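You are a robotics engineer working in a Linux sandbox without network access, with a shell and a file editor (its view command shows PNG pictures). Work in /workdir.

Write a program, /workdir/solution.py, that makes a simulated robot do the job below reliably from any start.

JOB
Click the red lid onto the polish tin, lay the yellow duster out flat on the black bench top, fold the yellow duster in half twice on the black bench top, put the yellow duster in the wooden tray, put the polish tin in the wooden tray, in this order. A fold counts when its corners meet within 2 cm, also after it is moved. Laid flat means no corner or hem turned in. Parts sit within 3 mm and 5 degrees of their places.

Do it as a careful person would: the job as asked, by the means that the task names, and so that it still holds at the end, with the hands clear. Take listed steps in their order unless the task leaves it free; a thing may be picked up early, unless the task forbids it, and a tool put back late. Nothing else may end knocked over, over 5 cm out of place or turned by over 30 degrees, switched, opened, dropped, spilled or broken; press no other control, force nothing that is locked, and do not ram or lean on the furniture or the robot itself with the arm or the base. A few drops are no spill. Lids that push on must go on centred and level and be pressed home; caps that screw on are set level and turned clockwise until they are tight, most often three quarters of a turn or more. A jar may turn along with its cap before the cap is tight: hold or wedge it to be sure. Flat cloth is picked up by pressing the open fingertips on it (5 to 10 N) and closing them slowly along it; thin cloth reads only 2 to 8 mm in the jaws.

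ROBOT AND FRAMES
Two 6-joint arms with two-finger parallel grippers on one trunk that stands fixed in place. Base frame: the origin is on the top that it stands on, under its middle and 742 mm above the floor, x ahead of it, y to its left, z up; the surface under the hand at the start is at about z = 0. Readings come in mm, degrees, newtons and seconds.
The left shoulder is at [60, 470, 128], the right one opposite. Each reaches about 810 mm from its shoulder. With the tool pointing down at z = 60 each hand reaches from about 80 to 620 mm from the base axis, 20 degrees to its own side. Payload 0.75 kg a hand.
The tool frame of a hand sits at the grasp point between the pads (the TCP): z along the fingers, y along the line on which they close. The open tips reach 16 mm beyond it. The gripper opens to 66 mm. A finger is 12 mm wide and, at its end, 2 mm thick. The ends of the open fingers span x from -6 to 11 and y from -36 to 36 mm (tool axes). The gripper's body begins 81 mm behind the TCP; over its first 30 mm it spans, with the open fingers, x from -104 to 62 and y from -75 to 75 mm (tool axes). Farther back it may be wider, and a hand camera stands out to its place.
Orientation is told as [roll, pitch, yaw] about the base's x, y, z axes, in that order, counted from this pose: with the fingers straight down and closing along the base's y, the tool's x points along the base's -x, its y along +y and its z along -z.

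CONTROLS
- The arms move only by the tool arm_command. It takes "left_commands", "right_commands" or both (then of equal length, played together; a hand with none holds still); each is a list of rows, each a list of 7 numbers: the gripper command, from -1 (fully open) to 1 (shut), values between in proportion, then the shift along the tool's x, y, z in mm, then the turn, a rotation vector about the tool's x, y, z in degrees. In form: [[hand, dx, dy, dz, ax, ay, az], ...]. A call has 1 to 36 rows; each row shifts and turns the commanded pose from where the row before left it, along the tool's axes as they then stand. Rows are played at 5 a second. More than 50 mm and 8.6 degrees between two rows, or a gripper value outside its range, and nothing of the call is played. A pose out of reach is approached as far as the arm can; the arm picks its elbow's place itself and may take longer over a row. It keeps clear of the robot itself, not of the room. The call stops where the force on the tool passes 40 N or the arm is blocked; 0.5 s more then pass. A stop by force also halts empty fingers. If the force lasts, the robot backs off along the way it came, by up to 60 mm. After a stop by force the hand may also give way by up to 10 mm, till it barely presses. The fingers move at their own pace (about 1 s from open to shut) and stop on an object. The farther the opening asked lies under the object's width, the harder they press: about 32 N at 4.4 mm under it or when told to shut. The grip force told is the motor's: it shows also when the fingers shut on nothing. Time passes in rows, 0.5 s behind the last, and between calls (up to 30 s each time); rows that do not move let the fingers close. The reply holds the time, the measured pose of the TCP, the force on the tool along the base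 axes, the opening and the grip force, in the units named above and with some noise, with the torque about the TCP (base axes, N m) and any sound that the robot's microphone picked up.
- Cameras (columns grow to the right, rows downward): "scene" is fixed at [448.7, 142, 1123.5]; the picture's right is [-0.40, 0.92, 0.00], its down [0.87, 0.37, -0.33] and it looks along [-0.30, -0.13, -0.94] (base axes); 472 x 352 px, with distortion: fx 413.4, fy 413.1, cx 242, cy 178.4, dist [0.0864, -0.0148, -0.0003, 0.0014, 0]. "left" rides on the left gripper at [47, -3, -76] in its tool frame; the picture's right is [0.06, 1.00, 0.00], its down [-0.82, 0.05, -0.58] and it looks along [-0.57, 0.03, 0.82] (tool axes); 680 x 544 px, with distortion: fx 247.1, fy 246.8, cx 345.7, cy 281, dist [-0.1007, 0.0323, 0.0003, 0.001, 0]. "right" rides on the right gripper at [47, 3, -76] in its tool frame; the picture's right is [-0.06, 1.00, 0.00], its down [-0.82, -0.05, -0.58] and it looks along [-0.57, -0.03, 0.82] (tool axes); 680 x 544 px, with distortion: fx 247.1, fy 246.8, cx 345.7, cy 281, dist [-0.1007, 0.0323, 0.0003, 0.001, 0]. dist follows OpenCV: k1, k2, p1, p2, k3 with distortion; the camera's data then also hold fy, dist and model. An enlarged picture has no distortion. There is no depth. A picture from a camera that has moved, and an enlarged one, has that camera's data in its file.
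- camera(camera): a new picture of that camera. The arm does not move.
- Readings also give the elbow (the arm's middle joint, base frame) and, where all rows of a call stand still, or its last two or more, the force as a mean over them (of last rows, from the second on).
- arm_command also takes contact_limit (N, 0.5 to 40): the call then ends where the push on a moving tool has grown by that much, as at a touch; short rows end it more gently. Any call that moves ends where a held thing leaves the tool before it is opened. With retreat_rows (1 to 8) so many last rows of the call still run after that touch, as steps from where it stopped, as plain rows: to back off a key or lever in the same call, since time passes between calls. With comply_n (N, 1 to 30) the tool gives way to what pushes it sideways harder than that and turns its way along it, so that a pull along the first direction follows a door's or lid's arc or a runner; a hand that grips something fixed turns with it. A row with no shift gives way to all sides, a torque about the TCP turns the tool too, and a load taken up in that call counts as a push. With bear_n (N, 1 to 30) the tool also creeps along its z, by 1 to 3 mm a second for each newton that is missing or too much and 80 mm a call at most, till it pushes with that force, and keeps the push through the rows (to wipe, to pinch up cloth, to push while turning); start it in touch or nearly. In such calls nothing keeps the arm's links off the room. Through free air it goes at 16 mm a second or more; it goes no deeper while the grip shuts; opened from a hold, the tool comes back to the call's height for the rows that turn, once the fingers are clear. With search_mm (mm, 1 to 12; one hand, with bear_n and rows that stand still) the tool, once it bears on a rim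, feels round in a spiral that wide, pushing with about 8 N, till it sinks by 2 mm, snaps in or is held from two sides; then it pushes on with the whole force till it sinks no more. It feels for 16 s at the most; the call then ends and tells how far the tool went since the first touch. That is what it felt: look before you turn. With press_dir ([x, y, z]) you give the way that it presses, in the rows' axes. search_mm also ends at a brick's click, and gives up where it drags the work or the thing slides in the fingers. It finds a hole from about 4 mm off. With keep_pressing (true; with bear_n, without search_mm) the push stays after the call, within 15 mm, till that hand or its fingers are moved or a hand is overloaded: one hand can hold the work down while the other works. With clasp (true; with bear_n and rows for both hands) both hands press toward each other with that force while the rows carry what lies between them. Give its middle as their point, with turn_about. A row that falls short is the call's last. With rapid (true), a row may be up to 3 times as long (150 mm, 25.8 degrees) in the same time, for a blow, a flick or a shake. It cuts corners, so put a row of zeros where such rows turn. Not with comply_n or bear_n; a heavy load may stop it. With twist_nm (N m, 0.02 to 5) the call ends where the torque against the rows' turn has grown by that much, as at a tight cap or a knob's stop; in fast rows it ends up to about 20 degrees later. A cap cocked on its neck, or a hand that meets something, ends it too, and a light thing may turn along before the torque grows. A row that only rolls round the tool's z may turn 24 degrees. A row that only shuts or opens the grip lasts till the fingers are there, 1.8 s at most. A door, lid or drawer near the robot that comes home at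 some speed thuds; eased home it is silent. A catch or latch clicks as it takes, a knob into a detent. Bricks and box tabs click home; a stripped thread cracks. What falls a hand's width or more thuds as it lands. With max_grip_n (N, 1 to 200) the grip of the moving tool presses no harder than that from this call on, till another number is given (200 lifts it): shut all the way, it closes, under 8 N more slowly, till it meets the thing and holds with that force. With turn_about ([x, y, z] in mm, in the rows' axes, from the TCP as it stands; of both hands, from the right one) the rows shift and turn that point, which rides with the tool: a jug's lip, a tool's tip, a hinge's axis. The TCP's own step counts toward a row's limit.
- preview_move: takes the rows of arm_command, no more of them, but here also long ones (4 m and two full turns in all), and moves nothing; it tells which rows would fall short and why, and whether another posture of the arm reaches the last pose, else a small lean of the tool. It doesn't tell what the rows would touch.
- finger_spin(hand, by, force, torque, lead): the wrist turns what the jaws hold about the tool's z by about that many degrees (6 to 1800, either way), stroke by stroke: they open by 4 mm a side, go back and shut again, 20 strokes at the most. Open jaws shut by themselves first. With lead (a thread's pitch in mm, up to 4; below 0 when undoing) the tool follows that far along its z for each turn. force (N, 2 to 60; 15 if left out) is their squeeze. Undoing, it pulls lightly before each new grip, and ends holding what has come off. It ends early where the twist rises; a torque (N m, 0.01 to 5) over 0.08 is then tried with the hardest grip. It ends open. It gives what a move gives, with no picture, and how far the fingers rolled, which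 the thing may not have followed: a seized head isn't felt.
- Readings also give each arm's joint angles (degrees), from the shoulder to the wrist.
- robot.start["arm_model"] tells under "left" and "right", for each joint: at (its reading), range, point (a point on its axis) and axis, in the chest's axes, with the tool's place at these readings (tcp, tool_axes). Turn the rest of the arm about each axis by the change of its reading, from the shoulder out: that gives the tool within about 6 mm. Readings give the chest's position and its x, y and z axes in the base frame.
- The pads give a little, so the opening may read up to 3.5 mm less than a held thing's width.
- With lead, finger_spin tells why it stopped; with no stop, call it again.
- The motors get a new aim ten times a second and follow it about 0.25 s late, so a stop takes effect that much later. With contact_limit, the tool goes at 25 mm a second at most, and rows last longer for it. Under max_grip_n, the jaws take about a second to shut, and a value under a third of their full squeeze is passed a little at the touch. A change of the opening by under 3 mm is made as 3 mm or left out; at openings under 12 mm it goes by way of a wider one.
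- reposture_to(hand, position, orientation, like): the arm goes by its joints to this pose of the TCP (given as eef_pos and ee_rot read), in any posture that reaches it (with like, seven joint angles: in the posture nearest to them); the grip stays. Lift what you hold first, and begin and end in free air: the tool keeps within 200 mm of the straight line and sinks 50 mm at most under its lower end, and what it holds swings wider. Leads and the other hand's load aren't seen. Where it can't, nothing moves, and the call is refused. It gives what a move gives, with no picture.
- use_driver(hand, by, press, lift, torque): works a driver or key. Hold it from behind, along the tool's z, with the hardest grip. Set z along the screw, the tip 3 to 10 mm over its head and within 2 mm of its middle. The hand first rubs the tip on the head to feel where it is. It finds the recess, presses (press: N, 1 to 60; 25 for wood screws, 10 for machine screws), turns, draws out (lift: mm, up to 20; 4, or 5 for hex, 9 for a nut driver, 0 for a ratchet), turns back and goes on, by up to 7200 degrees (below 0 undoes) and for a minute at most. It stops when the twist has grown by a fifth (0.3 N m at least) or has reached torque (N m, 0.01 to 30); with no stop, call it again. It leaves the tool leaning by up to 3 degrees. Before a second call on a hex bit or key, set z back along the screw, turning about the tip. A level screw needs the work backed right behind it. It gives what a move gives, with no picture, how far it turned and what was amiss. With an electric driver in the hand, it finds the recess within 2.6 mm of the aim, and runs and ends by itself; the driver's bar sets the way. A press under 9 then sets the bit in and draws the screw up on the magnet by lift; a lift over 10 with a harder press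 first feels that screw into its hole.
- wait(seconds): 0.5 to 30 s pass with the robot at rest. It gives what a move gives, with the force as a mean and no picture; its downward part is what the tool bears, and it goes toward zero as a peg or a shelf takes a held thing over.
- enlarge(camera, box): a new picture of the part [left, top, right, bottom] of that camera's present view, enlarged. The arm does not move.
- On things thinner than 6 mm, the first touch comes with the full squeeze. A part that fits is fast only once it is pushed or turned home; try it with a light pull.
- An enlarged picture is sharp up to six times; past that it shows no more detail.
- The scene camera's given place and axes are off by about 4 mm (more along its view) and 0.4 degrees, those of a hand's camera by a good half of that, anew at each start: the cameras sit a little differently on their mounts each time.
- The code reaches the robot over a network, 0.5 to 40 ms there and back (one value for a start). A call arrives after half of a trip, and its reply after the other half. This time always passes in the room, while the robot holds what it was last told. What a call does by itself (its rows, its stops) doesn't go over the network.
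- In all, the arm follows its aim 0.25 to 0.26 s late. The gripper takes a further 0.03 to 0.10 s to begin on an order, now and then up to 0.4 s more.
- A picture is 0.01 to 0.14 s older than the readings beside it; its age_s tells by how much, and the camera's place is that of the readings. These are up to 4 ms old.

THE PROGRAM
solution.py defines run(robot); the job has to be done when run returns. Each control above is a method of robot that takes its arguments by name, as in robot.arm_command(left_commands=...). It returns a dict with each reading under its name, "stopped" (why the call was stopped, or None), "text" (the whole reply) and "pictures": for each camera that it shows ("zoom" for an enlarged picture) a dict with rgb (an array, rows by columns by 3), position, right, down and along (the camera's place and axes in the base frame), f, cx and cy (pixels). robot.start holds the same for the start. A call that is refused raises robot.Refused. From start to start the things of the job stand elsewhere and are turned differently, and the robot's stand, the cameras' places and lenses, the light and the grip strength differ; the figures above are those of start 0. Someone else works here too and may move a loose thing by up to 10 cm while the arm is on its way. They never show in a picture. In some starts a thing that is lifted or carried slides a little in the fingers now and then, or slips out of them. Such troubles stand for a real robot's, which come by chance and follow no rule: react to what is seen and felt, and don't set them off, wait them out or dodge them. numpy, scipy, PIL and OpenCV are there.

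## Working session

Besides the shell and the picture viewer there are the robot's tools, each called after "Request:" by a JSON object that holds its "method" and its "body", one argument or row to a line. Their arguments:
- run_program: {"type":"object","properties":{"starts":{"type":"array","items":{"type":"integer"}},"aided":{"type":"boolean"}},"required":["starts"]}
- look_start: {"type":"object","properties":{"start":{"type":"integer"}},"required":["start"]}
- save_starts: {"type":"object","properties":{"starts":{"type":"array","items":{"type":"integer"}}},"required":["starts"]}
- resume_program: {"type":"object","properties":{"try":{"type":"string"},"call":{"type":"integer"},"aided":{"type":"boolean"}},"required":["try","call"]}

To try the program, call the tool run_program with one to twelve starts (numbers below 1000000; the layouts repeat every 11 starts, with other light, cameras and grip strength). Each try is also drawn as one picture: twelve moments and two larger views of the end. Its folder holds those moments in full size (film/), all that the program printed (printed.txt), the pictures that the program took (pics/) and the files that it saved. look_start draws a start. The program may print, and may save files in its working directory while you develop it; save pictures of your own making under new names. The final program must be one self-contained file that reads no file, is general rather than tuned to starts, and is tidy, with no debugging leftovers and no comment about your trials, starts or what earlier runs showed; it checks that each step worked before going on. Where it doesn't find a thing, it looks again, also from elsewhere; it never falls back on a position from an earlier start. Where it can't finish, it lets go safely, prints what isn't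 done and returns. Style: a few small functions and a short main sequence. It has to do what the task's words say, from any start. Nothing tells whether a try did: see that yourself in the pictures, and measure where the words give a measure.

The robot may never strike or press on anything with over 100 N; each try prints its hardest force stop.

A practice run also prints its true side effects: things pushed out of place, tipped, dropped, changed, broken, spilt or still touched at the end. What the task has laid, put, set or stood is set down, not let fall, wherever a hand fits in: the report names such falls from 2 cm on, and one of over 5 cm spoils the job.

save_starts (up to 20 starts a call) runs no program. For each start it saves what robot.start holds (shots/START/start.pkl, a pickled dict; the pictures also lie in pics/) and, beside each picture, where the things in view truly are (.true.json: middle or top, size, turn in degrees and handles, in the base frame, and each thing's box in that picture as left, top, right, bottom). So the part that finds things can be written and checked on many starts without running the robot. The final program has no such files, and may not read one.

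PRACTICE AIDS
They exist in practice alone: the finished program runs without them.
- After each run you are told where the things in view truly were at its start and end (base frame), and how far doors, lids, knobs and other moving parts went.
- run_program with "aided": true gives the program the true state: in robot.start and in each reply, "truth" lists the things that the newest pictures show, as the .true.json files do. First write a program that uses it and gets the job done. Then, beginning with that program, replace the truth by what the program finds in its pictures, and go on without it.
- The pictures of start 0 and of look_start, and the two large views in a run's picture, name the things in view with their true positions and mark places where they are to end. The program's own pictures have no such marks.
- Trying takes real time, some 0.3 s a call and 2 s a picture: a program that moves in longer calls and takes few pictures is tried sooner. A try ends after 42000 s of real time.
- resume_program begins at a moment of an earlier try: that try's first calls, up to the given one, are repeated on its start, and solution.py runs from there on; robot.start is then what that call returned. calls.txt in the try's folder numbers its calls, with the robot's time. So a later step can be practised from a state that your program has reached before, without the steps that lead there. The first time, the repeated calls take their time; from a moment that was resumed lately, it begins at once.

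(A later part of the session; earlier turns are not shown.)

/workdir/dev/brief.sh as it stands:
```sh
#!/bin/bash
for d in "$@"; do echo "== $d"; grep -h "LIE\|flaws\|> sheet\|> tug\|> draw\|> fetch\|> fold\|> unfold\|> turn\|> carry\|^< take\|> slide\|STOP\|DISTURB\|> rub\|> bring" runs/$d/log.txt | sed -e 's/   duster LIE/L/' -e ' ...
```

```bash
cd /workdir && for s in 220 223 227 228 230 240; do dev/brief.sh 060_start$s; done | sed -e 's/frame=\[\([0-9]*\)[0-9.]* *\([0-9]*\)[0-9. ]*\]/\1x\2/' -e 's/ xy [0-9]*//' -e 's/ open [0-9.]*//' -e 's/\.0 pairs/ p/' -e 's/ length / l/' -e 's/twist //'| cut -c1-150
```

```text
== 060_start220

L 1 t=104 0.167 137x160 top 84 p 142 all 241
L 2 t=104 0.162 134x158 top 84 p 142 all 241 | > fetch . 15
L 3 t=131 0.247 158x249 top 53 p 164 all 219 | > draw_out . [240. -10.   0.]
L 4 t=159 0.380 181x293 top 40 p 187 all 275 | > sheet +x -16 l246
L 5 t=192 0.594 286x312 top 41 p 299 all 356 | > sheet -x -43 l311
L 6 t=225 0.952 314x314 top 21 p 292 all 431 | [(413,-52,4,T),(101,-22,32,T),(71,-335,15,T),(383,-365,8,T)] | > tug left
L 7 t=242 0.978 315x316 top 13 p 302 all 436 | [(373,-315,7,T),(349,-2,4,T),(36,-26,25,F),(60,-339,10,T)] | > sheet *x -94 l311
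L 8 t=282 0.740 315x241 top 9 p 254 all 396 | > tug left
L 9 t=300 0.998 317x319 top 9 p 313 all 446 | [(383,-8,12,T),(69,-7,-1,T),(69,-321,4,T),(383,-322,5,T)] | > tug left
L 10 t=315 1.003 318x317 top 7 p 312 all 445 | [(386,-317,4,T),(383,-3,7,T),(69,-7,0,T),(73,-321,3,T)] | > fold_once . 0
L 11 t=352 0.500 318x159 top 15 p 10 all 313 | > turn_over . 0 | > slide right [314.2 -95.4   0. ] [352.2 -99.5   0. ] -3.0057189564505196
L 12 t=367 0.487 158x311 top 15 p 10 all 314 | < take_by_faces T
L 13 t=394 0.256 161x160 top 22 p 10 all 20 | > slide right [176.4 -87.    0. ] [352.2  15.    0. ] -8.402328459720147
L 14 t=411 0.255 160x161 top 18 p 10 all 19 | > carry_by_faces . | < take_by_faces T
L 15 t=441 0.262 172x185 top 40 p 47 all 79 | > unfold
L 16 t=441 0.263 173x185 top 40 p 47 all 79 | > sheet +x -4 l145
L 17 t=479 0.275 187x217 top 35 p 73 all 163 | > sheet +x -14 l150
L 18 t=519 0.216 149x209 top 45 p 92 all 159 | > sheet +x 6 l151
L 19 t=555 0.282 207x202 top 48 p 104 all 198 | > draw_out . [0. 0. 0.]
L 20 t=586 0.353 179x285 top 36 p 183 all 279 | > sheet +x -9 l271
L 21 t=621 0.396 180x291 top 41 p 209 all 259 | > draw_out . [ 366.  -161.6    0. ]
L 22 t=650 0.366 166x291 top 52 p 85 all 259 | > tug right
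L 23 t=663 0.460 201x291 top 45 p 94 all 265 | > sheet +x -22 l235
L 24 t=696 0.559 312x200 top 36 p 137 all 309 | > tug left
L 25 t=714 0.611 314x224 top 32 p 158 all 308 | > sheet -x 5 l272 |    STOP t=731 stopped in row 3 (left hand): the held thing left the tool; the comm
L 26 t=739 0.615 316x222 top 33 p 158 all 311 | > sheet -x 2 l279
L 27 t=771 0.928 313x314 top 23 p 300 all 429 | [(398,-24,15,T),(84,-12,19,T),(73,-326,62,F),(386,-337,2,T)] | > sheet *x -91 l306
L 28 t=813 0.750 312x251 top 24 p 257 all 387 | > tug left
L 29 t=831 0.993 317x317 top 24 p 306 all 444 | [(380,-7,4,T),(66,-6,23,F),(65,-320,2,T),(379,-321,9,T)] | > sheet *x 0 l311
L 30 t=863 0.815 264x314 top 23 p 270 all 411 | > tug left
L 31 t=880 0.996 318x316 top 23 p 303 all 441 | [(380,-319,8,T),(368,-6,9,T),(54,-18,19,F),(67,-332,0,T)] | > sheet *x -92 l311

== 060_start223

L 1 t=116 0.128 152x112 top 63 p 129 all 214
L 2 t=116 0.124 150x110 top 63 p 129 all 214 | > fetch . 15
L 3 t=146 0.334 155x313 top 50 p 121 all 279 | > draw_out . [240. -10.   0.]
L 4 t=175 0.370 188x300 top 50 p 180 all 245 | > sheet -x -45 l310
L 5 t=220 0.592 324x199 top 33 p 171 all 303 | > sheet +x 11 l305
L 6 t=250 0.950 318x311 top 32 p 282 all 428 | [(392,-28,14,T),(78,-25,36,F),(75,-339,5,T),(389,-342,37,F)] | > sheet *x -89 l250
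L 7 t=291 0.757 314x250 top 11 p 263 all 400 | > tug left
L 8 t=308 1.006 320x319 top 19 p 307 all 443 | [(390,10,8,T),(77,33,-2,T),(54,-279,12,F),(367,-302,6,T)] | > sheet *x -86 l311
L 9 t=341 0.783 315x264 top 12 p 276 all 394 | > tug left
L 10 t=358 1.006 320x319 top 10 p 306 all 447 | [(387,-6,1,T),(73,1,11,F),(65,-312,0,T),(378,-320,6,T)] | > sheet *x 1 l311
L 11 t=390 0.830 265x318 top 10 p 272 all 410 | > tug left
L 12 t=406 1.008 320x318 top 10 p 305 all 442 | [(389,-22,6,T),(75,-11,11,F),(65,-325,0,T),(378,-335,6,T)] | > sheet *x -88 l311
L 13 t=439 0.784 318x261 top 9 p 261 all 411 | > tug left
L 14 t=457 1.011 320x319 top 8 p 309 all 445 | [(382,-8,13,F),(68,-4,-1,T),(64,-318,3,T),(378,-322,4,T)] | > sheet *x -89 l311
L 15 t=494 0.836 319x274 top 9 p 275 all 417 | > tug left
L 16 t=512 1.014 320x319 top 8 p 313 all 445 | [(386,-20,2,T),(72,-14,4,T),(65,-328,-1,T),(379,-334,13,F)] | > sheet *x -89 l311
L 17 t=544 0.789 319x265 top 9 p 253 all 404 | > tug left
L 18 t=561 1.013 320x318 top 8 p 306 all 442 | [(388,-25,5,T),(75,-2,-2,T),(51,-315,12,F),(365,-338,5,T)] | > sheet *x -86 l311
L 19 t=595 0.794 317x270 top 7 p 277 all 390 | > tug left
L 20 t=612 0.998 319x320 top 9 p 304 all 447 | [(392,-13,1,T),(78,3,36,F),(61,-309,1,T),(374,-327,7,T)] | > sheet *x 3 l311
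L 21 t=644 0.832 318x269 top 7 p 280 all 409 | > tug left
L 22 t=662 0.998 320x319 top 10 p 300 all 441 | [(389,-23,6,T),(76,-7,36,F),(60,-320,0,T),(373,-336,6,T)] | > sheet *x 3 l311
L 23 t=694 0.839 317x275 top 8 p 289 all 412 | > tug left
L 24 t=712 0.998 320x319 top 9 p 299 all 443 | [(391,-22,5,T),(77,-5,36,F),(61,-319,0,T),(374,-335,9,T)] | > sheet *x -87 l311
L 25 t=751 0.793 320x253 top 8 p 256 all 406 | > tug left
L 26 t=768 1.009 320x318 top 10 p 309 all 446 | [(389,-27,15,F),(75,-14,-3,T),(63,-328,5,T),(376,-341,1,T)] | > sheet *x -88 l311
L 27 t=797 0.979 316x319 top 13 p 308 all 436 | [(364,-300,2,T),(352,13,33,F),(38,0,10,T),(50,-312,5,T)] | > sheet *x -2 l311
L 28 t=829 0.833 318x275 top 17 p 268 all 410 | > tug left
L 29 t=846 0.992 320x318 top 14 p 308 all 442 | [(384,-21,31,F),(70,-16,-2,T),(66,-330,6,T),(380,-335,4,T)] | > sheet *x -89 l311
L 30 t=875 0.978 318x319 top 15 p 307 all 444 | [(377,-306,4,T),(363,7,43,F),(49,-6,0,T),(63,-320,6,T)] | > sheet *x -3 l311

== 060_start227

L 1 t=110 0.225 222x151 top 64 p 128 all 226
L 2 t=110 0.218 219x149 top 64 p 128 all 226 | > fetch . 15
L 3 t=137 0.215 281x119 top 43 p 149 all 286 | > draw_out . [240.  10.   0.]
L 4 t=170 0.386 359x176 top 43 p 167 all 357 | > sheet +x 6 l316
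L 5 t=201 0.475 240x319 top 35 p 221 all 337 | > sheet -x 61 l230
L 6 t=239 0.617 310x244 top 34 p 190 all 356 | > tug left
L 7 t=256 0.630 249x307 top 31 p 194 all 362 | > sheet +x -72 l311
L 8 t=288 0.527 220x290 top 38 p 191 all 321 | > sheet -x -15 l209
L 9 t=326 0.843 310x311 top 29 p 267 all 370 | > sheet *x 9 l301
L 10 t=358 0.935 314x311 top 19 p 298 all 431 | [(474,10,15,T),(470,324,35,F),(156,320,7,T),(160,6,17,T)] | > tug left
L 11 t=375 0.986 317x315 top 14 p 310 all 445 | [(383,7,6,T),(380,321,11,T),(66,319,2,T),(69,5,7,T)] | > tug left
L 12 t=385 0.992 318x314 top 9 p 313 all 444 | [(389,14,6,T),(383,328,4,T),(69,321,2,T),(75,8,7,T)] | > fold_once . 0
L 13 t=421 0.501 158x321 top 16 p 13 all 317 | > fold_again . 0
L 14 t=456 0.478 306x160 top 17 p 17 all 308 | > fold_again . 4
L 15 t=491 0.449 295x166 top 33 p 17 all 275 | > fold_again . 8
L 16 t=527 0.250 162x165 top 27 p 39 all 46
L 17 t=569 0.271 171x171 top 23 p 36 all 42 | > unfold
L 18 t=569 0.273 171x172 top 23 p 36 all 42 | > sheet +x -5 l169
L 19 t=603 0.254 168x197 top 33 p 117 all 150 | > sheet +x -6 l164
L 20 t=641 0.286 164x253 top 35 p 169 all 242 | > sheet +x 3 l153
L 21 t=673 0.228 179x174 top 43 p 123 all 138 | > draw_out . [0. 0. 0.]
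L 22 t=706 0.227 184x154 top 44 p 84 all 126 | > tug left
L 23 t=720 0.294 241x151 top 39 p 150 all 196 | > draw_out . [360. 410.   0.]
L 24 t=752 0.448 340x194 top 34 p 132 all 284 | > tug left
L 25 t=771 0.448 347x189 top 31 p 130 all 288 | > sheet -x -4 l208
L 26 t=804 0.762 274x309 top 30 p 249 all 357 | > sheet -x -88 l266
L 27 t=837 0.819 310x296 top 28 p 283 all 421 | > sheet *x 86 l273
L 28 t=876 0.930 313x315 top 21 p 292 all 426 | [(481,19,17,F),(443,330,40,F),(132,293,7,T),(169,-18,24,F)] | > tug left
L 29 t=893 0.983 316x317 top 12 p 309 all 433 | [(386,-17,14,T),(381,296,25,F),(67,291,2,T),(72,-22,5,T)] | > tug right

== 060_start228

L 1 t=105 0.106 197x99 top 68 p 132 all 222
L 2 t=105 0.103 194x98 top 68 p 132 all 222 | > fetch . 15
L 3 t=132 0.347 356x151 top 34 p 204 all 355 | > draw_out . [240. -10.   0.]
L 4 t=166 0.443 186x361 top 31 p 182 all 322 | > sheet +x -39 l231
L 5 t=199 0.417 231x254 top 44 p 177 all 271 | > draw_out . [ 366.  -141.3    0. ]
L 6 t=230 0.302 133x344 top 39 p 174 all 323 | > tug right
L 7 t=246 0.338 143x376 top 36 p 195 all 365 | > sheet +x -25 l294
L 8 t=278 0.388 307x226 top 40 p 204 all 363 | > tug left
L 9 t=297 0.310 175x358 top 39 p 224 all 363 | > draw_out . [ 366.  -173.2    0. ]
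L 10 t=333 0.349 142x389 top 51 p 231 all 395 | > sheet +x -19 l305
L 11 t=365 0.399 375x171 top 27 p 216 all 376 | > draw_out . [ 366.  -178.6    0. ]
L 12 t=395 0.422 183x376 top 41 p 260 all 365 | > tug right
L 13 t=409 0.535 242x330 top 42 p 272 all 371 | > sheet -x 41 l151
L 14 t=435 0.506 228x345 top 30 p 267 all 365 | > sheet +x -13 l287
L 15 t=468 0.419 201x346 top 37 p 266 all 355 | > sheet -x 56 l139 |    STOP t=500 stopped in row 4 (left hand): the arm was blocked (arm near the rob
L 16 t=504 0.572 316x211 top 39 p 179 all 350 | > sheet -x -93 l311
L 17 t=544 0.963 315x313 top 21 p 289 all 436 | [(397,-19,3,T),(83,-18,23,F),(82,-332,11,T),(396,-333,23,F)] | > tug right
L 18 t=554 0.968 317x313 top 21 p 289 all 443 | [(397,-19,2,T),(83,-18,23,F),(82,-332,5,T),(396,-333,23,F)] | > sheet *x 1 l285
L 19 t=587 0.821 272x314 top 11 p 288 all 424 | > tug left
L 20 t=604 0.982 316x317 top 18 p 296 all 440 | [(387,-23,7,T),(74,-16,16,F),(67,-330,1,T),(381,-337,22,T)] | > tug right
L 21 t=614 0.986 314x318 top 12 p 295 all 441 | [(409,-49,7,T),(96,-27,15,F),(74,-341,1,T),(387,-363,19,T)] | > tug right
L 22 t=624 0.983 314x317 top 12 p 294 all 440 | [(428,-76,8,T),(116,-40,15,F),(80,-352,1,T),(392,-388,20,T)] | > sheet *x -83 l311
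L 23 t=658 0.761 316x256 top 12 p 246 all 413 | > tug left
L 24 t=675 0.982 319x315 top 12 p 299 all 444 | [(385,-20,15,T),(72,7,0,T),(43,-304,21,T),(356,-333,5,T)] | > tug left
L 25 t=690 0.967 311x318 top 16 p 310 all 432 | [(383,-19,3,T),(71,16,7,T),(36,-295,14,T),(348,-331,9,T)] | > fold_once . 0
L 26 t=726 0.499 319x158 top 19 p 30 all 311 | > turn_over . 0 | > slide right [313.4 -98.9   0. ] [ 351.2 -101.1    0. ] -1.584933204004667
L 27 t=739 0.482 157x316 top 17 p 34 all 308 | < take_by_faces T
L 28 t=765 0.249 159x159 top 21 p 42 all 50 | > slide right [172.2 -94.8   0. ] [351.2  10.    0. ] -7.506093598623006
L 29 t=783 0.246 158x158 top 21 p 42 all 49 | > carry_by_faces . | < take_by_faces T
L 30 t=811 0.269 178x177 top 37 p 32 all 84 | > unfold
L 31 t=811 0.271 178x173 top 37 p 32 all 84 | > sheet +x -7 l151
L 32 t=848 0.288 165x275 top 48 p 95 all 239
L 33 t=848 0.289 165x276 top 48 p 95 all 239 | > draw_out . [0. 0. 0.]
L 34 t=879 0.287 185x200 top 44 p 144 all 170 | > draw_out . [ 360. -410.    0.]

== 060_start230

L 1 t=132 0.209 126x236 top 67 p 134 all 239
L 2 t=132 0.203 124x233 top 67 p 134 all 239 | > fetch . 15
L 3 t=162 0.216 140x208 top 54 p 144 all 186 | > draw_out . [240. -10.   0.]
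L 4 t=191 0.255 166x263 top 46 p 264 all 265 | > draw_out . [ 360. -410.    0.]
L 5 t=220 0.344 164x290 top 39 p 129 all 237 | > sheet -x -43 l140
L 6 t=261 0.275 150x240 top 48 p 71 all 202 | > draw_out . [146.  -96.1   0. ]
L 7 t=293 0.437 175x340 top 44 p 219 all 366 | > sheet -x 24 l147
L 8 t=331 0.442 163x335 top 31 p 109 all 357 | > tug right
L 9 t=346 0.448 163x345 top 31 p 110 all 368 | > sheet -x -92 l311
L 10 t=385 0.578 284x262 top 36 p 250 all 305 | > sheet +x 65 l262
L 11 t=424 0.793 300x308 top 29 p 301 all 369 | > sheet *x -93 l215
L 12 t=469 0.759 307x292 top 30 p 275 all 364 | > tug left
L 13 t=486 0.955 315x315 top 20 p 306 all 436 | [(385,40,35,F),(72,46,0,T),(66,-267,6,T),(380,-273,12,T)] | > sheet -x -1 l311
L 14 t=524 0.935 314x313 top 26 p 283 all 394 | [(408,-43,7,T),(94,-32,31,F),(83,-345,54,F),(396,-357,9,T)] | > tug left
L 15 t=541 0.951 314x314 top 19 p 288 all 393 | [(378,-80,5,T),(69,-24,24,T),(12,-332,44,F),(321,-389,8,T)] | > sheet *x 12 l311
L 16 t=572 0.822 314x269 top 11 p 271 all 411 | > tug left
L 17 t=590 0.990 317x318 top 12 p 312 all 445 | [(383,-17,12,T),(69,-15,-1,T),(66,-329,6,T),(380,-331,5,T)] | > tug left
L 18 t=605 0.996 317x317 top 12 p 312 all 445 | [(385,-12,6,T),(71,-12,0,T),(71,-326,5,T),(385,-326,5,T)] | > fold_once . 0
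L 19 t=642 0.497 318x159 top 13 p 9 all 315 | > turn_over . 0 | > slide right [316.3 -95.8   0. ] [363.2 -99.5   0. ] -2.662917718235482
L 20 t=655 0.467 158x307 top 12 p 15 all 312 | < take_by_faces T
L 21 t=682 0.254 159x163 top 24 p 5 all 9 | > slide right [187.7 -80.9   0. ] [363.2  30.    0. ] -11.359820941759509
L 22 t=682 0.254 159x163 top 24 p 5 all 9 | > slide right [187.7 -80.9   0. ] [363.2  30.    0. ] -11.361885988374164
L 23 t=682 0.254 159x163 top 24 p 5 all 9 | > slide right [187.7 -80.9   0. ] [363.2  30.    0. ] -11.283424241418352
L 24 t=682 0.254 159x163 top 24 p 5 all 9 | > slide right [187.7 -81.    0. ] [363.2  30.    0. ] -11.361654593432641
L 25 t=682 0.254 159x163 top 24 p 5 all 9 | > slide right [187.7 -80.9   0. ] [363.2  30.    0. ] -11.384164527526403
L 26 t=682 0.254 159x163 top 24 p 5 all 9 | > carry_by_faces . | < take_by_faces F
L 27 t=710 0.253 159x162 top 24 p 5 all 9 | > slide right [187.7 -81.8   0. ] [363.2  30.    0. ] -11.3832347975205
L 28 t=710 0.254 159x163 top 24 p 5 all 9 | > slide right [187.7 -80.9   0. ] [363.2  30.    0. ] -11.34871571380574
L 29 t=710 0.254 159x163 top 24 p 5 all 9 | > slide right [187.7 -80.9   0. ] [363.2  30.    0. ] -11.29192394028731
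L 30 t=710 0.254 159x163 top 24 p 5 all 9 | > slide right [187.6 -80.9   0. ] [363.2  30.    0. ] -11.363113532652847
L 31 t=710 0.254 159x163 top 24 p 5 all 9 | > slide right [187.7 -81.    0. ] [363.2  30.    0. ] -11.328124929733635
L 32 t=710 0.254 159x163 top 24 p 5 all 9 | > carry_by_faces . | < take_by_faces F
L 33 t=738 0.253 159x163 top 24 p 5 all 9 | > slide right [187.7 -81.8   0. ] [363.2  30.    0. ] -11.341806680249794
L 34 t=738 0.255 159x163 top 24 p 5 all 9 | > slide right [187.6 -80.9   0. ] [363.2  30.    0. ] -11.36197744846684
L 35 t=738 0.254 159x163 top 24 p 5 all 9 | > slide right [187.7 -80.9   0. ] [363.2  30.    0. ] -11.358576638735615
L 36 t=738 0.254 159x163 top 24 p 5 all 9 | > slide right [187.7 -80.9   0. ] [363.2  30.    0. ] -11.359725657302432
L 37 t=738 0.254 159x163 top 24 p 5 all 9 | > slide right [187.6 -80.9   0. ] [363.2  30.    0. ] -11.370751028501163
L 38 t=738 0.254 159x163 top 24 p 5 all 9 | > carry_by_faces . | < take_by_faces F
L 39 t=764 0.253 159x162 top 24 p 5 all 9 | > slide right [187.7 -81.9   0. ] [363.2  30.    0. ] -11.38469496085078
L 40 t=764 0.254 159x163 top 24 p 5 all 9 | > slide right [187.6 -80.9   0. ] [363.2  30.    0. ] -11.364311176287956
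L 41 t=764 0.254 159x163 top 24 p 5 all 9 | > slide right [187.6 -80.9   0. ] [363.2  30.    0. ] -11.363062800300657
L 42 t=764 0.254 159x163 top 24 p 5 all 9 | > slide right [187.7 -81.    0. ] [363.2  30.    0. ] -11.361888701878254
L 43 t=764 0.254 159x163 top 24 p 5 all 9 | > slide right [187.6 -80.9   0. ] [363.2  30.    0. ] -11.361109054781746
L 44 t=764 0.255 159x163 top 24 p 5 all 9 | > carry_by_faces . | < take_by_faces F
L 45 t=792 0.253 159x163 top 24 p 5 all 9 | > slide right [187.6 -81.8   0. ] [363.2  30.    0. ] -11.371119838281443
L 46 t=792 0.254 159x163 top 24 p 5 all 9 | > slide right [187.6 -80.9   0. ] [363.2  30.    0. ] -11.361720410136163
L 47 t=792 0.254 159x163 top 24 p 5 all 9 | > slide right [187.7 -81.    0. ] [363.2  30.    0. ] -11.3575681311163
L 48 t=792 0.255 159x163 top 24 p 5 all 9 | > slide right [187.6 -80.9   0. ] [363.2  30.    0. ] -11.361959848730622
L 49 t=792 0.254 159x163 top 24 p 5 all 9 | > slide right [187.6 -80.9   0. ] [363.2  30.    0. ] -11.36304578239416
L 50 t=792 0.254 159x163 top 24 p 5 all 9 | > carry_by_faces . | < take_by_faces F
L 51 t=821 0.253 159x162 top 24 p 5 all 9 | > slide right [187.6 -81.8   0. ] [363.2  30.    0. ] -11.383556211205445
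L 52 t=821 0.254 159x163 top 24 p 5 all 9 | > slide right [187.6 -80.9   0. ] [363.2  30.    0. ] -11.361733977802894
L 53 t=821 0.254 159x163 top 24 p 5 all 9 | > slide right [187.6 -80.9   0. ] [363.2  30.    0. ] -11.362175441634374
L 54 t=821 0.254 159x163 top 24 p 5 all 9 | > slide right [187.7 -80.9   0. ] [363.2  30.    0. ] -11.381691479653707
L 55 t=821 0.254 159x163 top 24 p 5 all 9 | > slide right [187.6 -80.9   0. ] [363.2  30.    0. ] -11.357234322691927
L 56 t=821 0.254 159x163 top 24 p 5 all 9 | > carry_by_faces . | < take_by_faces F
L 57 t=849 0.253 159x163 top 24 p 5 all 9 | > slide right [187.7 -81.8   0. ] [363.2  30.    0. ] -11.357997492132615
L 58 t=849 0.254 159x163 top 24 p 5 all 9 | > slide right [187.6 -80.9   0. ] [363.2  30.    0. ] -11.362612860464923
L 59 t=849 0.254 159x163 top 24 p 5 all 9 | > slide right [187.6 -80.9   0. ] [363.2  30.    0. ] -11.370284709886393
L 60 t=849 0.254 159x163 top 24 p 5 all 9 | > slide right [187.6 -80.9   0. ] [363.2  30.    0. ] -11.367152121456785
L 61 t=849 0.254 159x163 top 24 p 5 all 9 | > slide right [187.7 -80.9   0. ] [363.2  30.    0. ] -11.382994212631203
L 62 t=849 0.254 159x163 top 24 p 5 all 9 | > carry_by_faces . | < take_by_faces F
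L 63 t=877 0.253 159x163 top 24 p 5 all 9 | > unfold
L 64 t=877 0.254 159x163 top 24 p 5 all 9 | > sheet +x -13 l158
L 65 t=912 0.291 185x205 top 36 p 77 all 155 | > sheet +x 3 l149
L 66 t=948 0.281 180x206 top 48 p 105 all 165

== 060_start240

L 1 t=100 0.175 226x122 top 60 p 137 all 229
L 2 t=100 0.170 223x120 top 60 p 137 all 229 | > fetch . 15
L 3 t=128 0.347 383x147 top 35 p 265 all 384 | > sheet -x 18 l287
L 4 t=161 0.594 307x280 top 28 p 270 all 407 | > sheet +x 27 l311
L 5 t=185 0.599 310x277 top 28 p 260 all 409 | > sheet +x 26 l311 |    STOP t=204 stopped in row 3 (right hand): the force on the tool passed its limi
L 6 t=209 0.604 315x273 top 27 p 253 all 409 | > sheet +x 26 l311 |    STOP t=227 stopped in row 6 (right hand): the force on the tool passed its limi
L 7 t=233 0.598 316x267 top 27 p 243 all 410 | > sheet +x 30 l252
L 8 t=258 0.594 315x267 top 27 p 230 all 410 | > sheet +x -60 l212
L 9 t=298 0.616 269x301 top 38 p 187 all 395 | > sheet -x 7 l197
L 10 t=335 0.665 303x249 top 26 p 201 all 339 | > tug left
L 11 t=352 0.682 248x313 top 26 p 199 all 332 | > sheet -x -89 l279
L 12 t=382 0.658 313x247 top 25 p 170 all 328 | > sheet -x 83 l307 | > sheet -x twist -94 length 255 | > sheet +x twist 86 length 255
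L 13 t=423 0.689 264x294 top 35 p 270 all 367 | > tug left
L 14 t=440 0.754 267x308 top 25 p 277 all 377 | > sheet -x 4 l231
L 15 t=484 0.743 304x284 top 32 p 282 all 368 | > tug left
L 16 t=501 0.770 288x301 top 28 p 287 all 356 | > sheet +x 5 l260
L 17 t=533 0.833 306x311 top 33 p 286 all 363 | > sheet -x 5 l311
L 18 t=571 0.859 312x304 top 28 p 264 all 354 | > sheet *x -9 l214
L 19 t=611 0.702 295x267 top 26 p 236 all 346 | > tug left
L 20 t=628 0.847 317x283 top 21 p 257 all 400 | > sheet -x 1 l277
L 21 t=667 0.828 317x282 top 29 p 251 all 402 | > tug left
L 22 t=683 0.841 317x281 top 28 p 257 all 401 | > sheet *x -90 l244
L 23 t=723 0.541 290x212 top 26 p 197 all 343 | > tug left
L 24 t=742 0.934 311x316 top 16 p 304 all 416 | [(383,-27,10,T),(70,-8,7,T),(51,-321,11,T),(364,-340,25,F)] | > tug right
L 25 t=753 0.941 314x313 top 16 p 303 all 419 | [(375,-36,11,T),(61,-15,8,T),(41,-329,8,T),(354,-349,25,F)] | > sheet *x -85 l308
L 26 t=792 0.740 301x259 top 17 p 252 all 373 | > tug left
L 27 t=809 0.939 317x306 top 17 p 303 all 419 | [(379,-333,13,T),(379,-19,10,T),(65,-20,7,T),(65,-334,23,F)] | > tug right
L 28 t=822 0.949 315x314 top 16 p 299 all 422 | [(388,-342,6,T),(386,-28,12,T),(72,-29,11,T),(74,-343,25,F)] | > sheet *x -92 l295
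L 29 t=861 0.735 313x257 top 19 p 259 all 377 | > tug left
L 30 t=880 0.998 319x316 top 13 p 311 all 446 | [(383,-302,5,T),(382,11,4,T),(68,11,17,F),(69,-302,-1,T)] | > sheet *x -0 l311
```

```bash
cd /workdir && for a in "229 5 13" "224 8 16" "223 8 26"; do set -- $a; echo == $1; sed -n "/LIE $2 /,/LIE $3 /p" runs/060_start$1/log.txt | grep "duster\|> sheet" | sed -e 's/sides=.*frame=\[[^]]*\]//' -e 's/ open.*//' | cut -c1-170; done
```

```text
== 229
   duster LIE 5 t=192 cover=0.878  [[377, -307, 9], [132, -293, 1], [88, 11, 7], [394, -19, 1]]
> sheet *x twist -84 length 311 worth 2.30
   duster hang w=[2.3, 3.2] [[0, -362, 42], [64, -73, 22], [61, -81, 305], [44, -311, 286]]
   duster LIE 6 t=224 cover=0.766  [[154, -337, 7], [209, -79, 1], [416, -47, -67], [415, -338, -49]]
   duster LIE 7 t=242 cover=0.988  [[62, -332, 6], [114, -67, 1], [386, -27, 1], [377, -328, 1]]
> sheet *x twist 1 length 311 worth 0.89
   duster hang w=[2.5, 3.1] [[-23, -339, 31], [78, -77, 43], [28, -66, 292], [36, -293, 274]]
   duster LIE 8 t=274 cover=0.807  [[144, -339, 6], [199, -76, 1], [413, -46, -56], [413, -331, -44]]
   duster LIE 9 t=291 cover=0.990  [[62, -327, 6], [116, -59, 1], [386, -22, 1], [376, -321, 1]]
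> sheet *x twist 1 length 311 worth 0.86
   duster hang w=[2.8, 3.0] [[46, -354, 40], [74, -72, 44], [32, -75, 282], [41, -298, 280]]
   duster LIE 10 t=323 cover=0.814  [[142, -332, 8], [198, -70, 1], [411, -43, -54], [415, -322, -42]]
   duster LIE 11 t=340 cover=0.990  [[62, -328, 6], [113, -62, 1], [384, -23, 1], [377, -319, 1]]
> sheet *x twist -89 length 311 worth 0.48
   duster hang w=[3.0, 2.4] [[-27, -44, 42], [40, -90, 285], [41, -300, 274], [6, -331, 56]]
   duster LIE 12 t=380 cover=0.778  [[174, -6, 7], [397, -65, -46], [412, -332, -58], [165, -321, 2]]
   duster LIE 13 t=398 cover=1.001  [[67, -3, 6], [381, -18, 1], [376, -324, 3], [70, -318, 1]]
== 224
   duster LIE 8 t=310 cover=0.929  [[94, -281, 2], [401, -274, 1], [385, 39, 1], [151, -24, 1]]
> sheet *x twist -2 length 311 worth 1.91
   duster hang w=[2.1, 2.3] [[34, -338, 46], [36, -312, 293], [13, -61, 293], [47, -45, 50]]
   duster LIE 9 t=343 cover=0.798  [[148, -332, 9], [413, -332, -42], [410, -44, -58], [200, -88, 1]]
   duster LIE 10 t=361 cover=0.984  [[64, -328, 4], [378, -334, 1], [390, -28, 1], [118, -80, 1]]
> sheet *x twist 2 length 311 worth 0.91
   duster hang w=[2.5, 2.5] [[19, -346, 38], [38, -300, 279], [28, -69, 270], [61, -65, 46]]
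   duster LIE 11 t=393 cover=0.788  [[147, -320, 6], [411, -323, -36], [416, -33, -62], [208, -75, 1]]
   duster LIE 12 t=411 cover=0.985  [[63, -317, 4], [376, -321, 1], [387, -18, 1], [116, -68, 1]]
> sheet *x twist -88 length 311 worth 0.45
   duster hang w=[2.7, 2.3] [[-21, -23, 52], [40, -315, 39], [35, -303, 285], [48, -88, 277]]
   duster LIE 13 t=445 cover=0.800  [[179, 3, 5], [150, -309, 1], [410, -332, -42], [427, -78, -3]]
   duster LIE 14 t=462 cover=0.968  [[68, 6, 4], [73, -309, 1], [381, -308, 1], [340, -51, 15]]
> sheet -x twist -0 length 311 worth 2.38
   duster hang w=[1.9, 2.5] [[493, -68, 292], [470, -305, 283], [487, -323, 48], [448, -62, 87]]
   duster LIE 15 t=501 cover=0.963  [[120, -21, 1], [91, -316, 1], [391, -343, 1], [403, -34, 1]]
   duster LIE 16 t=518 cover=0.987  [[65, -16, 1], [72, -321, 1], [376, -330, 1], [375, -22, 1]]
== 223
   duster LIE 8 t=308 cover=1.006  [[366, -293, 1], [384, 13, 19], [74, 40, 1], [67, -261, 10]]
> sheet *x twist -86 length 311 worth 1.01
   duster hang w=[2.2, 2.5] [[25, -296, 30], [33, -300, 272], [48, -77, 321], [30, -2, 88]]
   duster LIE 9 t=341 cover=0.783  [[150, -306, 6], [420, -329, -44], [415, -36, -82], [197, -9, 10]]
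   duster LIE 10 t=358 cover=1.006  [[64, -307, 1], [377, -307, 6], [390, -1, 1], [86, -3, 10]]
> sheet *x twist 1 length 311 worth 1.05
   duster hang w=[2.2, 2.5] [[64, -338, 48], [34, -297, 278], [42, -55, 291], [27, -43, 48]]
   duster LIE 11 t=390 cover=0.830  [[150, -332, 1], [418, -321, -47], [420, -28, -49], [167, -29, 10]]
   duster LIE 12 t=406 cover=1.008  [[64, -321, 1], [377, -322, 7], [389, -22, 5], [89, -17, 10]]
> sheet *x twist -88 length 311 worth 0.70
   duster hang w=[2.2, 2.2] [[-10, -30, 55], [43, -306, 31], [45, -298, 275], [46, -69, 296]]
   duster LIE 13 t=439 cover=0.784  [[176, -1, 5], [160, -312, 7], [414, -332, -49], [418, -43, -65]]
   duster LIE 14 t=457 cover=1.011  [[67, 4, 3], [68, -311, 7], [377, -315, 2], [371, -19, 8]]
> sheet *x twist -89 length 311 worth 0.76
   duster hang w=[1.4, 2.5] [[49, -24, 281], [-20, -51, 43], [29, -342, 50], [32, -296, 292]]
   duster LIE 15 t=494 cover=0.836  [[422, -26, -37], [151, -32, 7], [155, -344, 2], [420, -316, -38]]
   duster LIE 16 t=512 cover=1.014  [[386, -16, 1], [73, -11, 7], [65, -324, 3], [368, -313, 8]]
> sheet *x twist -89 length 311 worth 1.07
   duster hang w=[2.8, 2.5] [[24, -299, 290], [32, -72, 293], [-30, -19, 76], [20, -294, 52]]
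   duster LIE 17 t=544 cover=0.789  [[411, -327, -47], [412, -38, -74], [177, -1, 3], [165, -303, 9]]
   duster LIE 18 t=561 cover=1.013  [[365, -327, 3], [387, -22, 5], [73, 5, 3], [67, -300, 8]]
> sheet *x twist -86 length 311 worth 1.09
   duster hang w=[2.2, 2.5] [[36, -299, 35], [33, -308, 280], [46, -78, 321], [44, -14, 88]]
   duster LIE 19 t=595 cover=0.794  [[145, -308, 2], [418, -327, -42], [415, -38, -77], [208, -33, 1]]
   duster LIE 20 t=612 cover=0.998  [[61, -305, 1], [373, -312, 5], [396, -9, 2], [110, -24, 1]]
> sheet *x twist 3 length 311 worth 1.02
   duster hang w=[2.2, 2.2] [[43, -339, 43], [38, -297, 280], [40, -46, 291], [36, -40, 51]]
   duster LIE 21 t=644 cover=0.832  [[143, -329, 2], [419, -326, -43], [421, -34, -52], [186, -46, 1]]
   duster LIE 22 t=662 cover=0.998  [[60, -317, 1], [373, -324, 4], [390, -24, 5], [107, -34, 1]]
> sheet *x twist 3 length 311 worth 0.94
   duster hang w=[2.2, 2.8] [[21, -338, 35], [37, -293, 279], [40, -51, 280], [35, -38, 47]]
   duster LIE 23 t=694 cover=0.839  [[138, -323, 1], [426, -319, -36], [423, -30, -50], [184, -40, 1]]
   duster LIE 24 t=712 cover=0.998  [[61, -316, 1], [373, -321, 4], [393, -23, 5], [108, -33, 1]]
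> sheet *x twist -87 length 311 worth 0.48
   duster hang w=[2.8, 2.5] [[-34, -40, 43], [32, -331, 58], [40, -310, 287], [34, -99, 253]]
   duster LIE 25 t=751 cover=0.793  [[166, -13, 1], [167, -326, 3], [412, -330, -60], [415, -42, -53]]
   duster LIE 26 t=768 cover=1.009  [[75, -6, 1], [67, -321, 2], [376, -335, 5], [376, -40, 7]]
```

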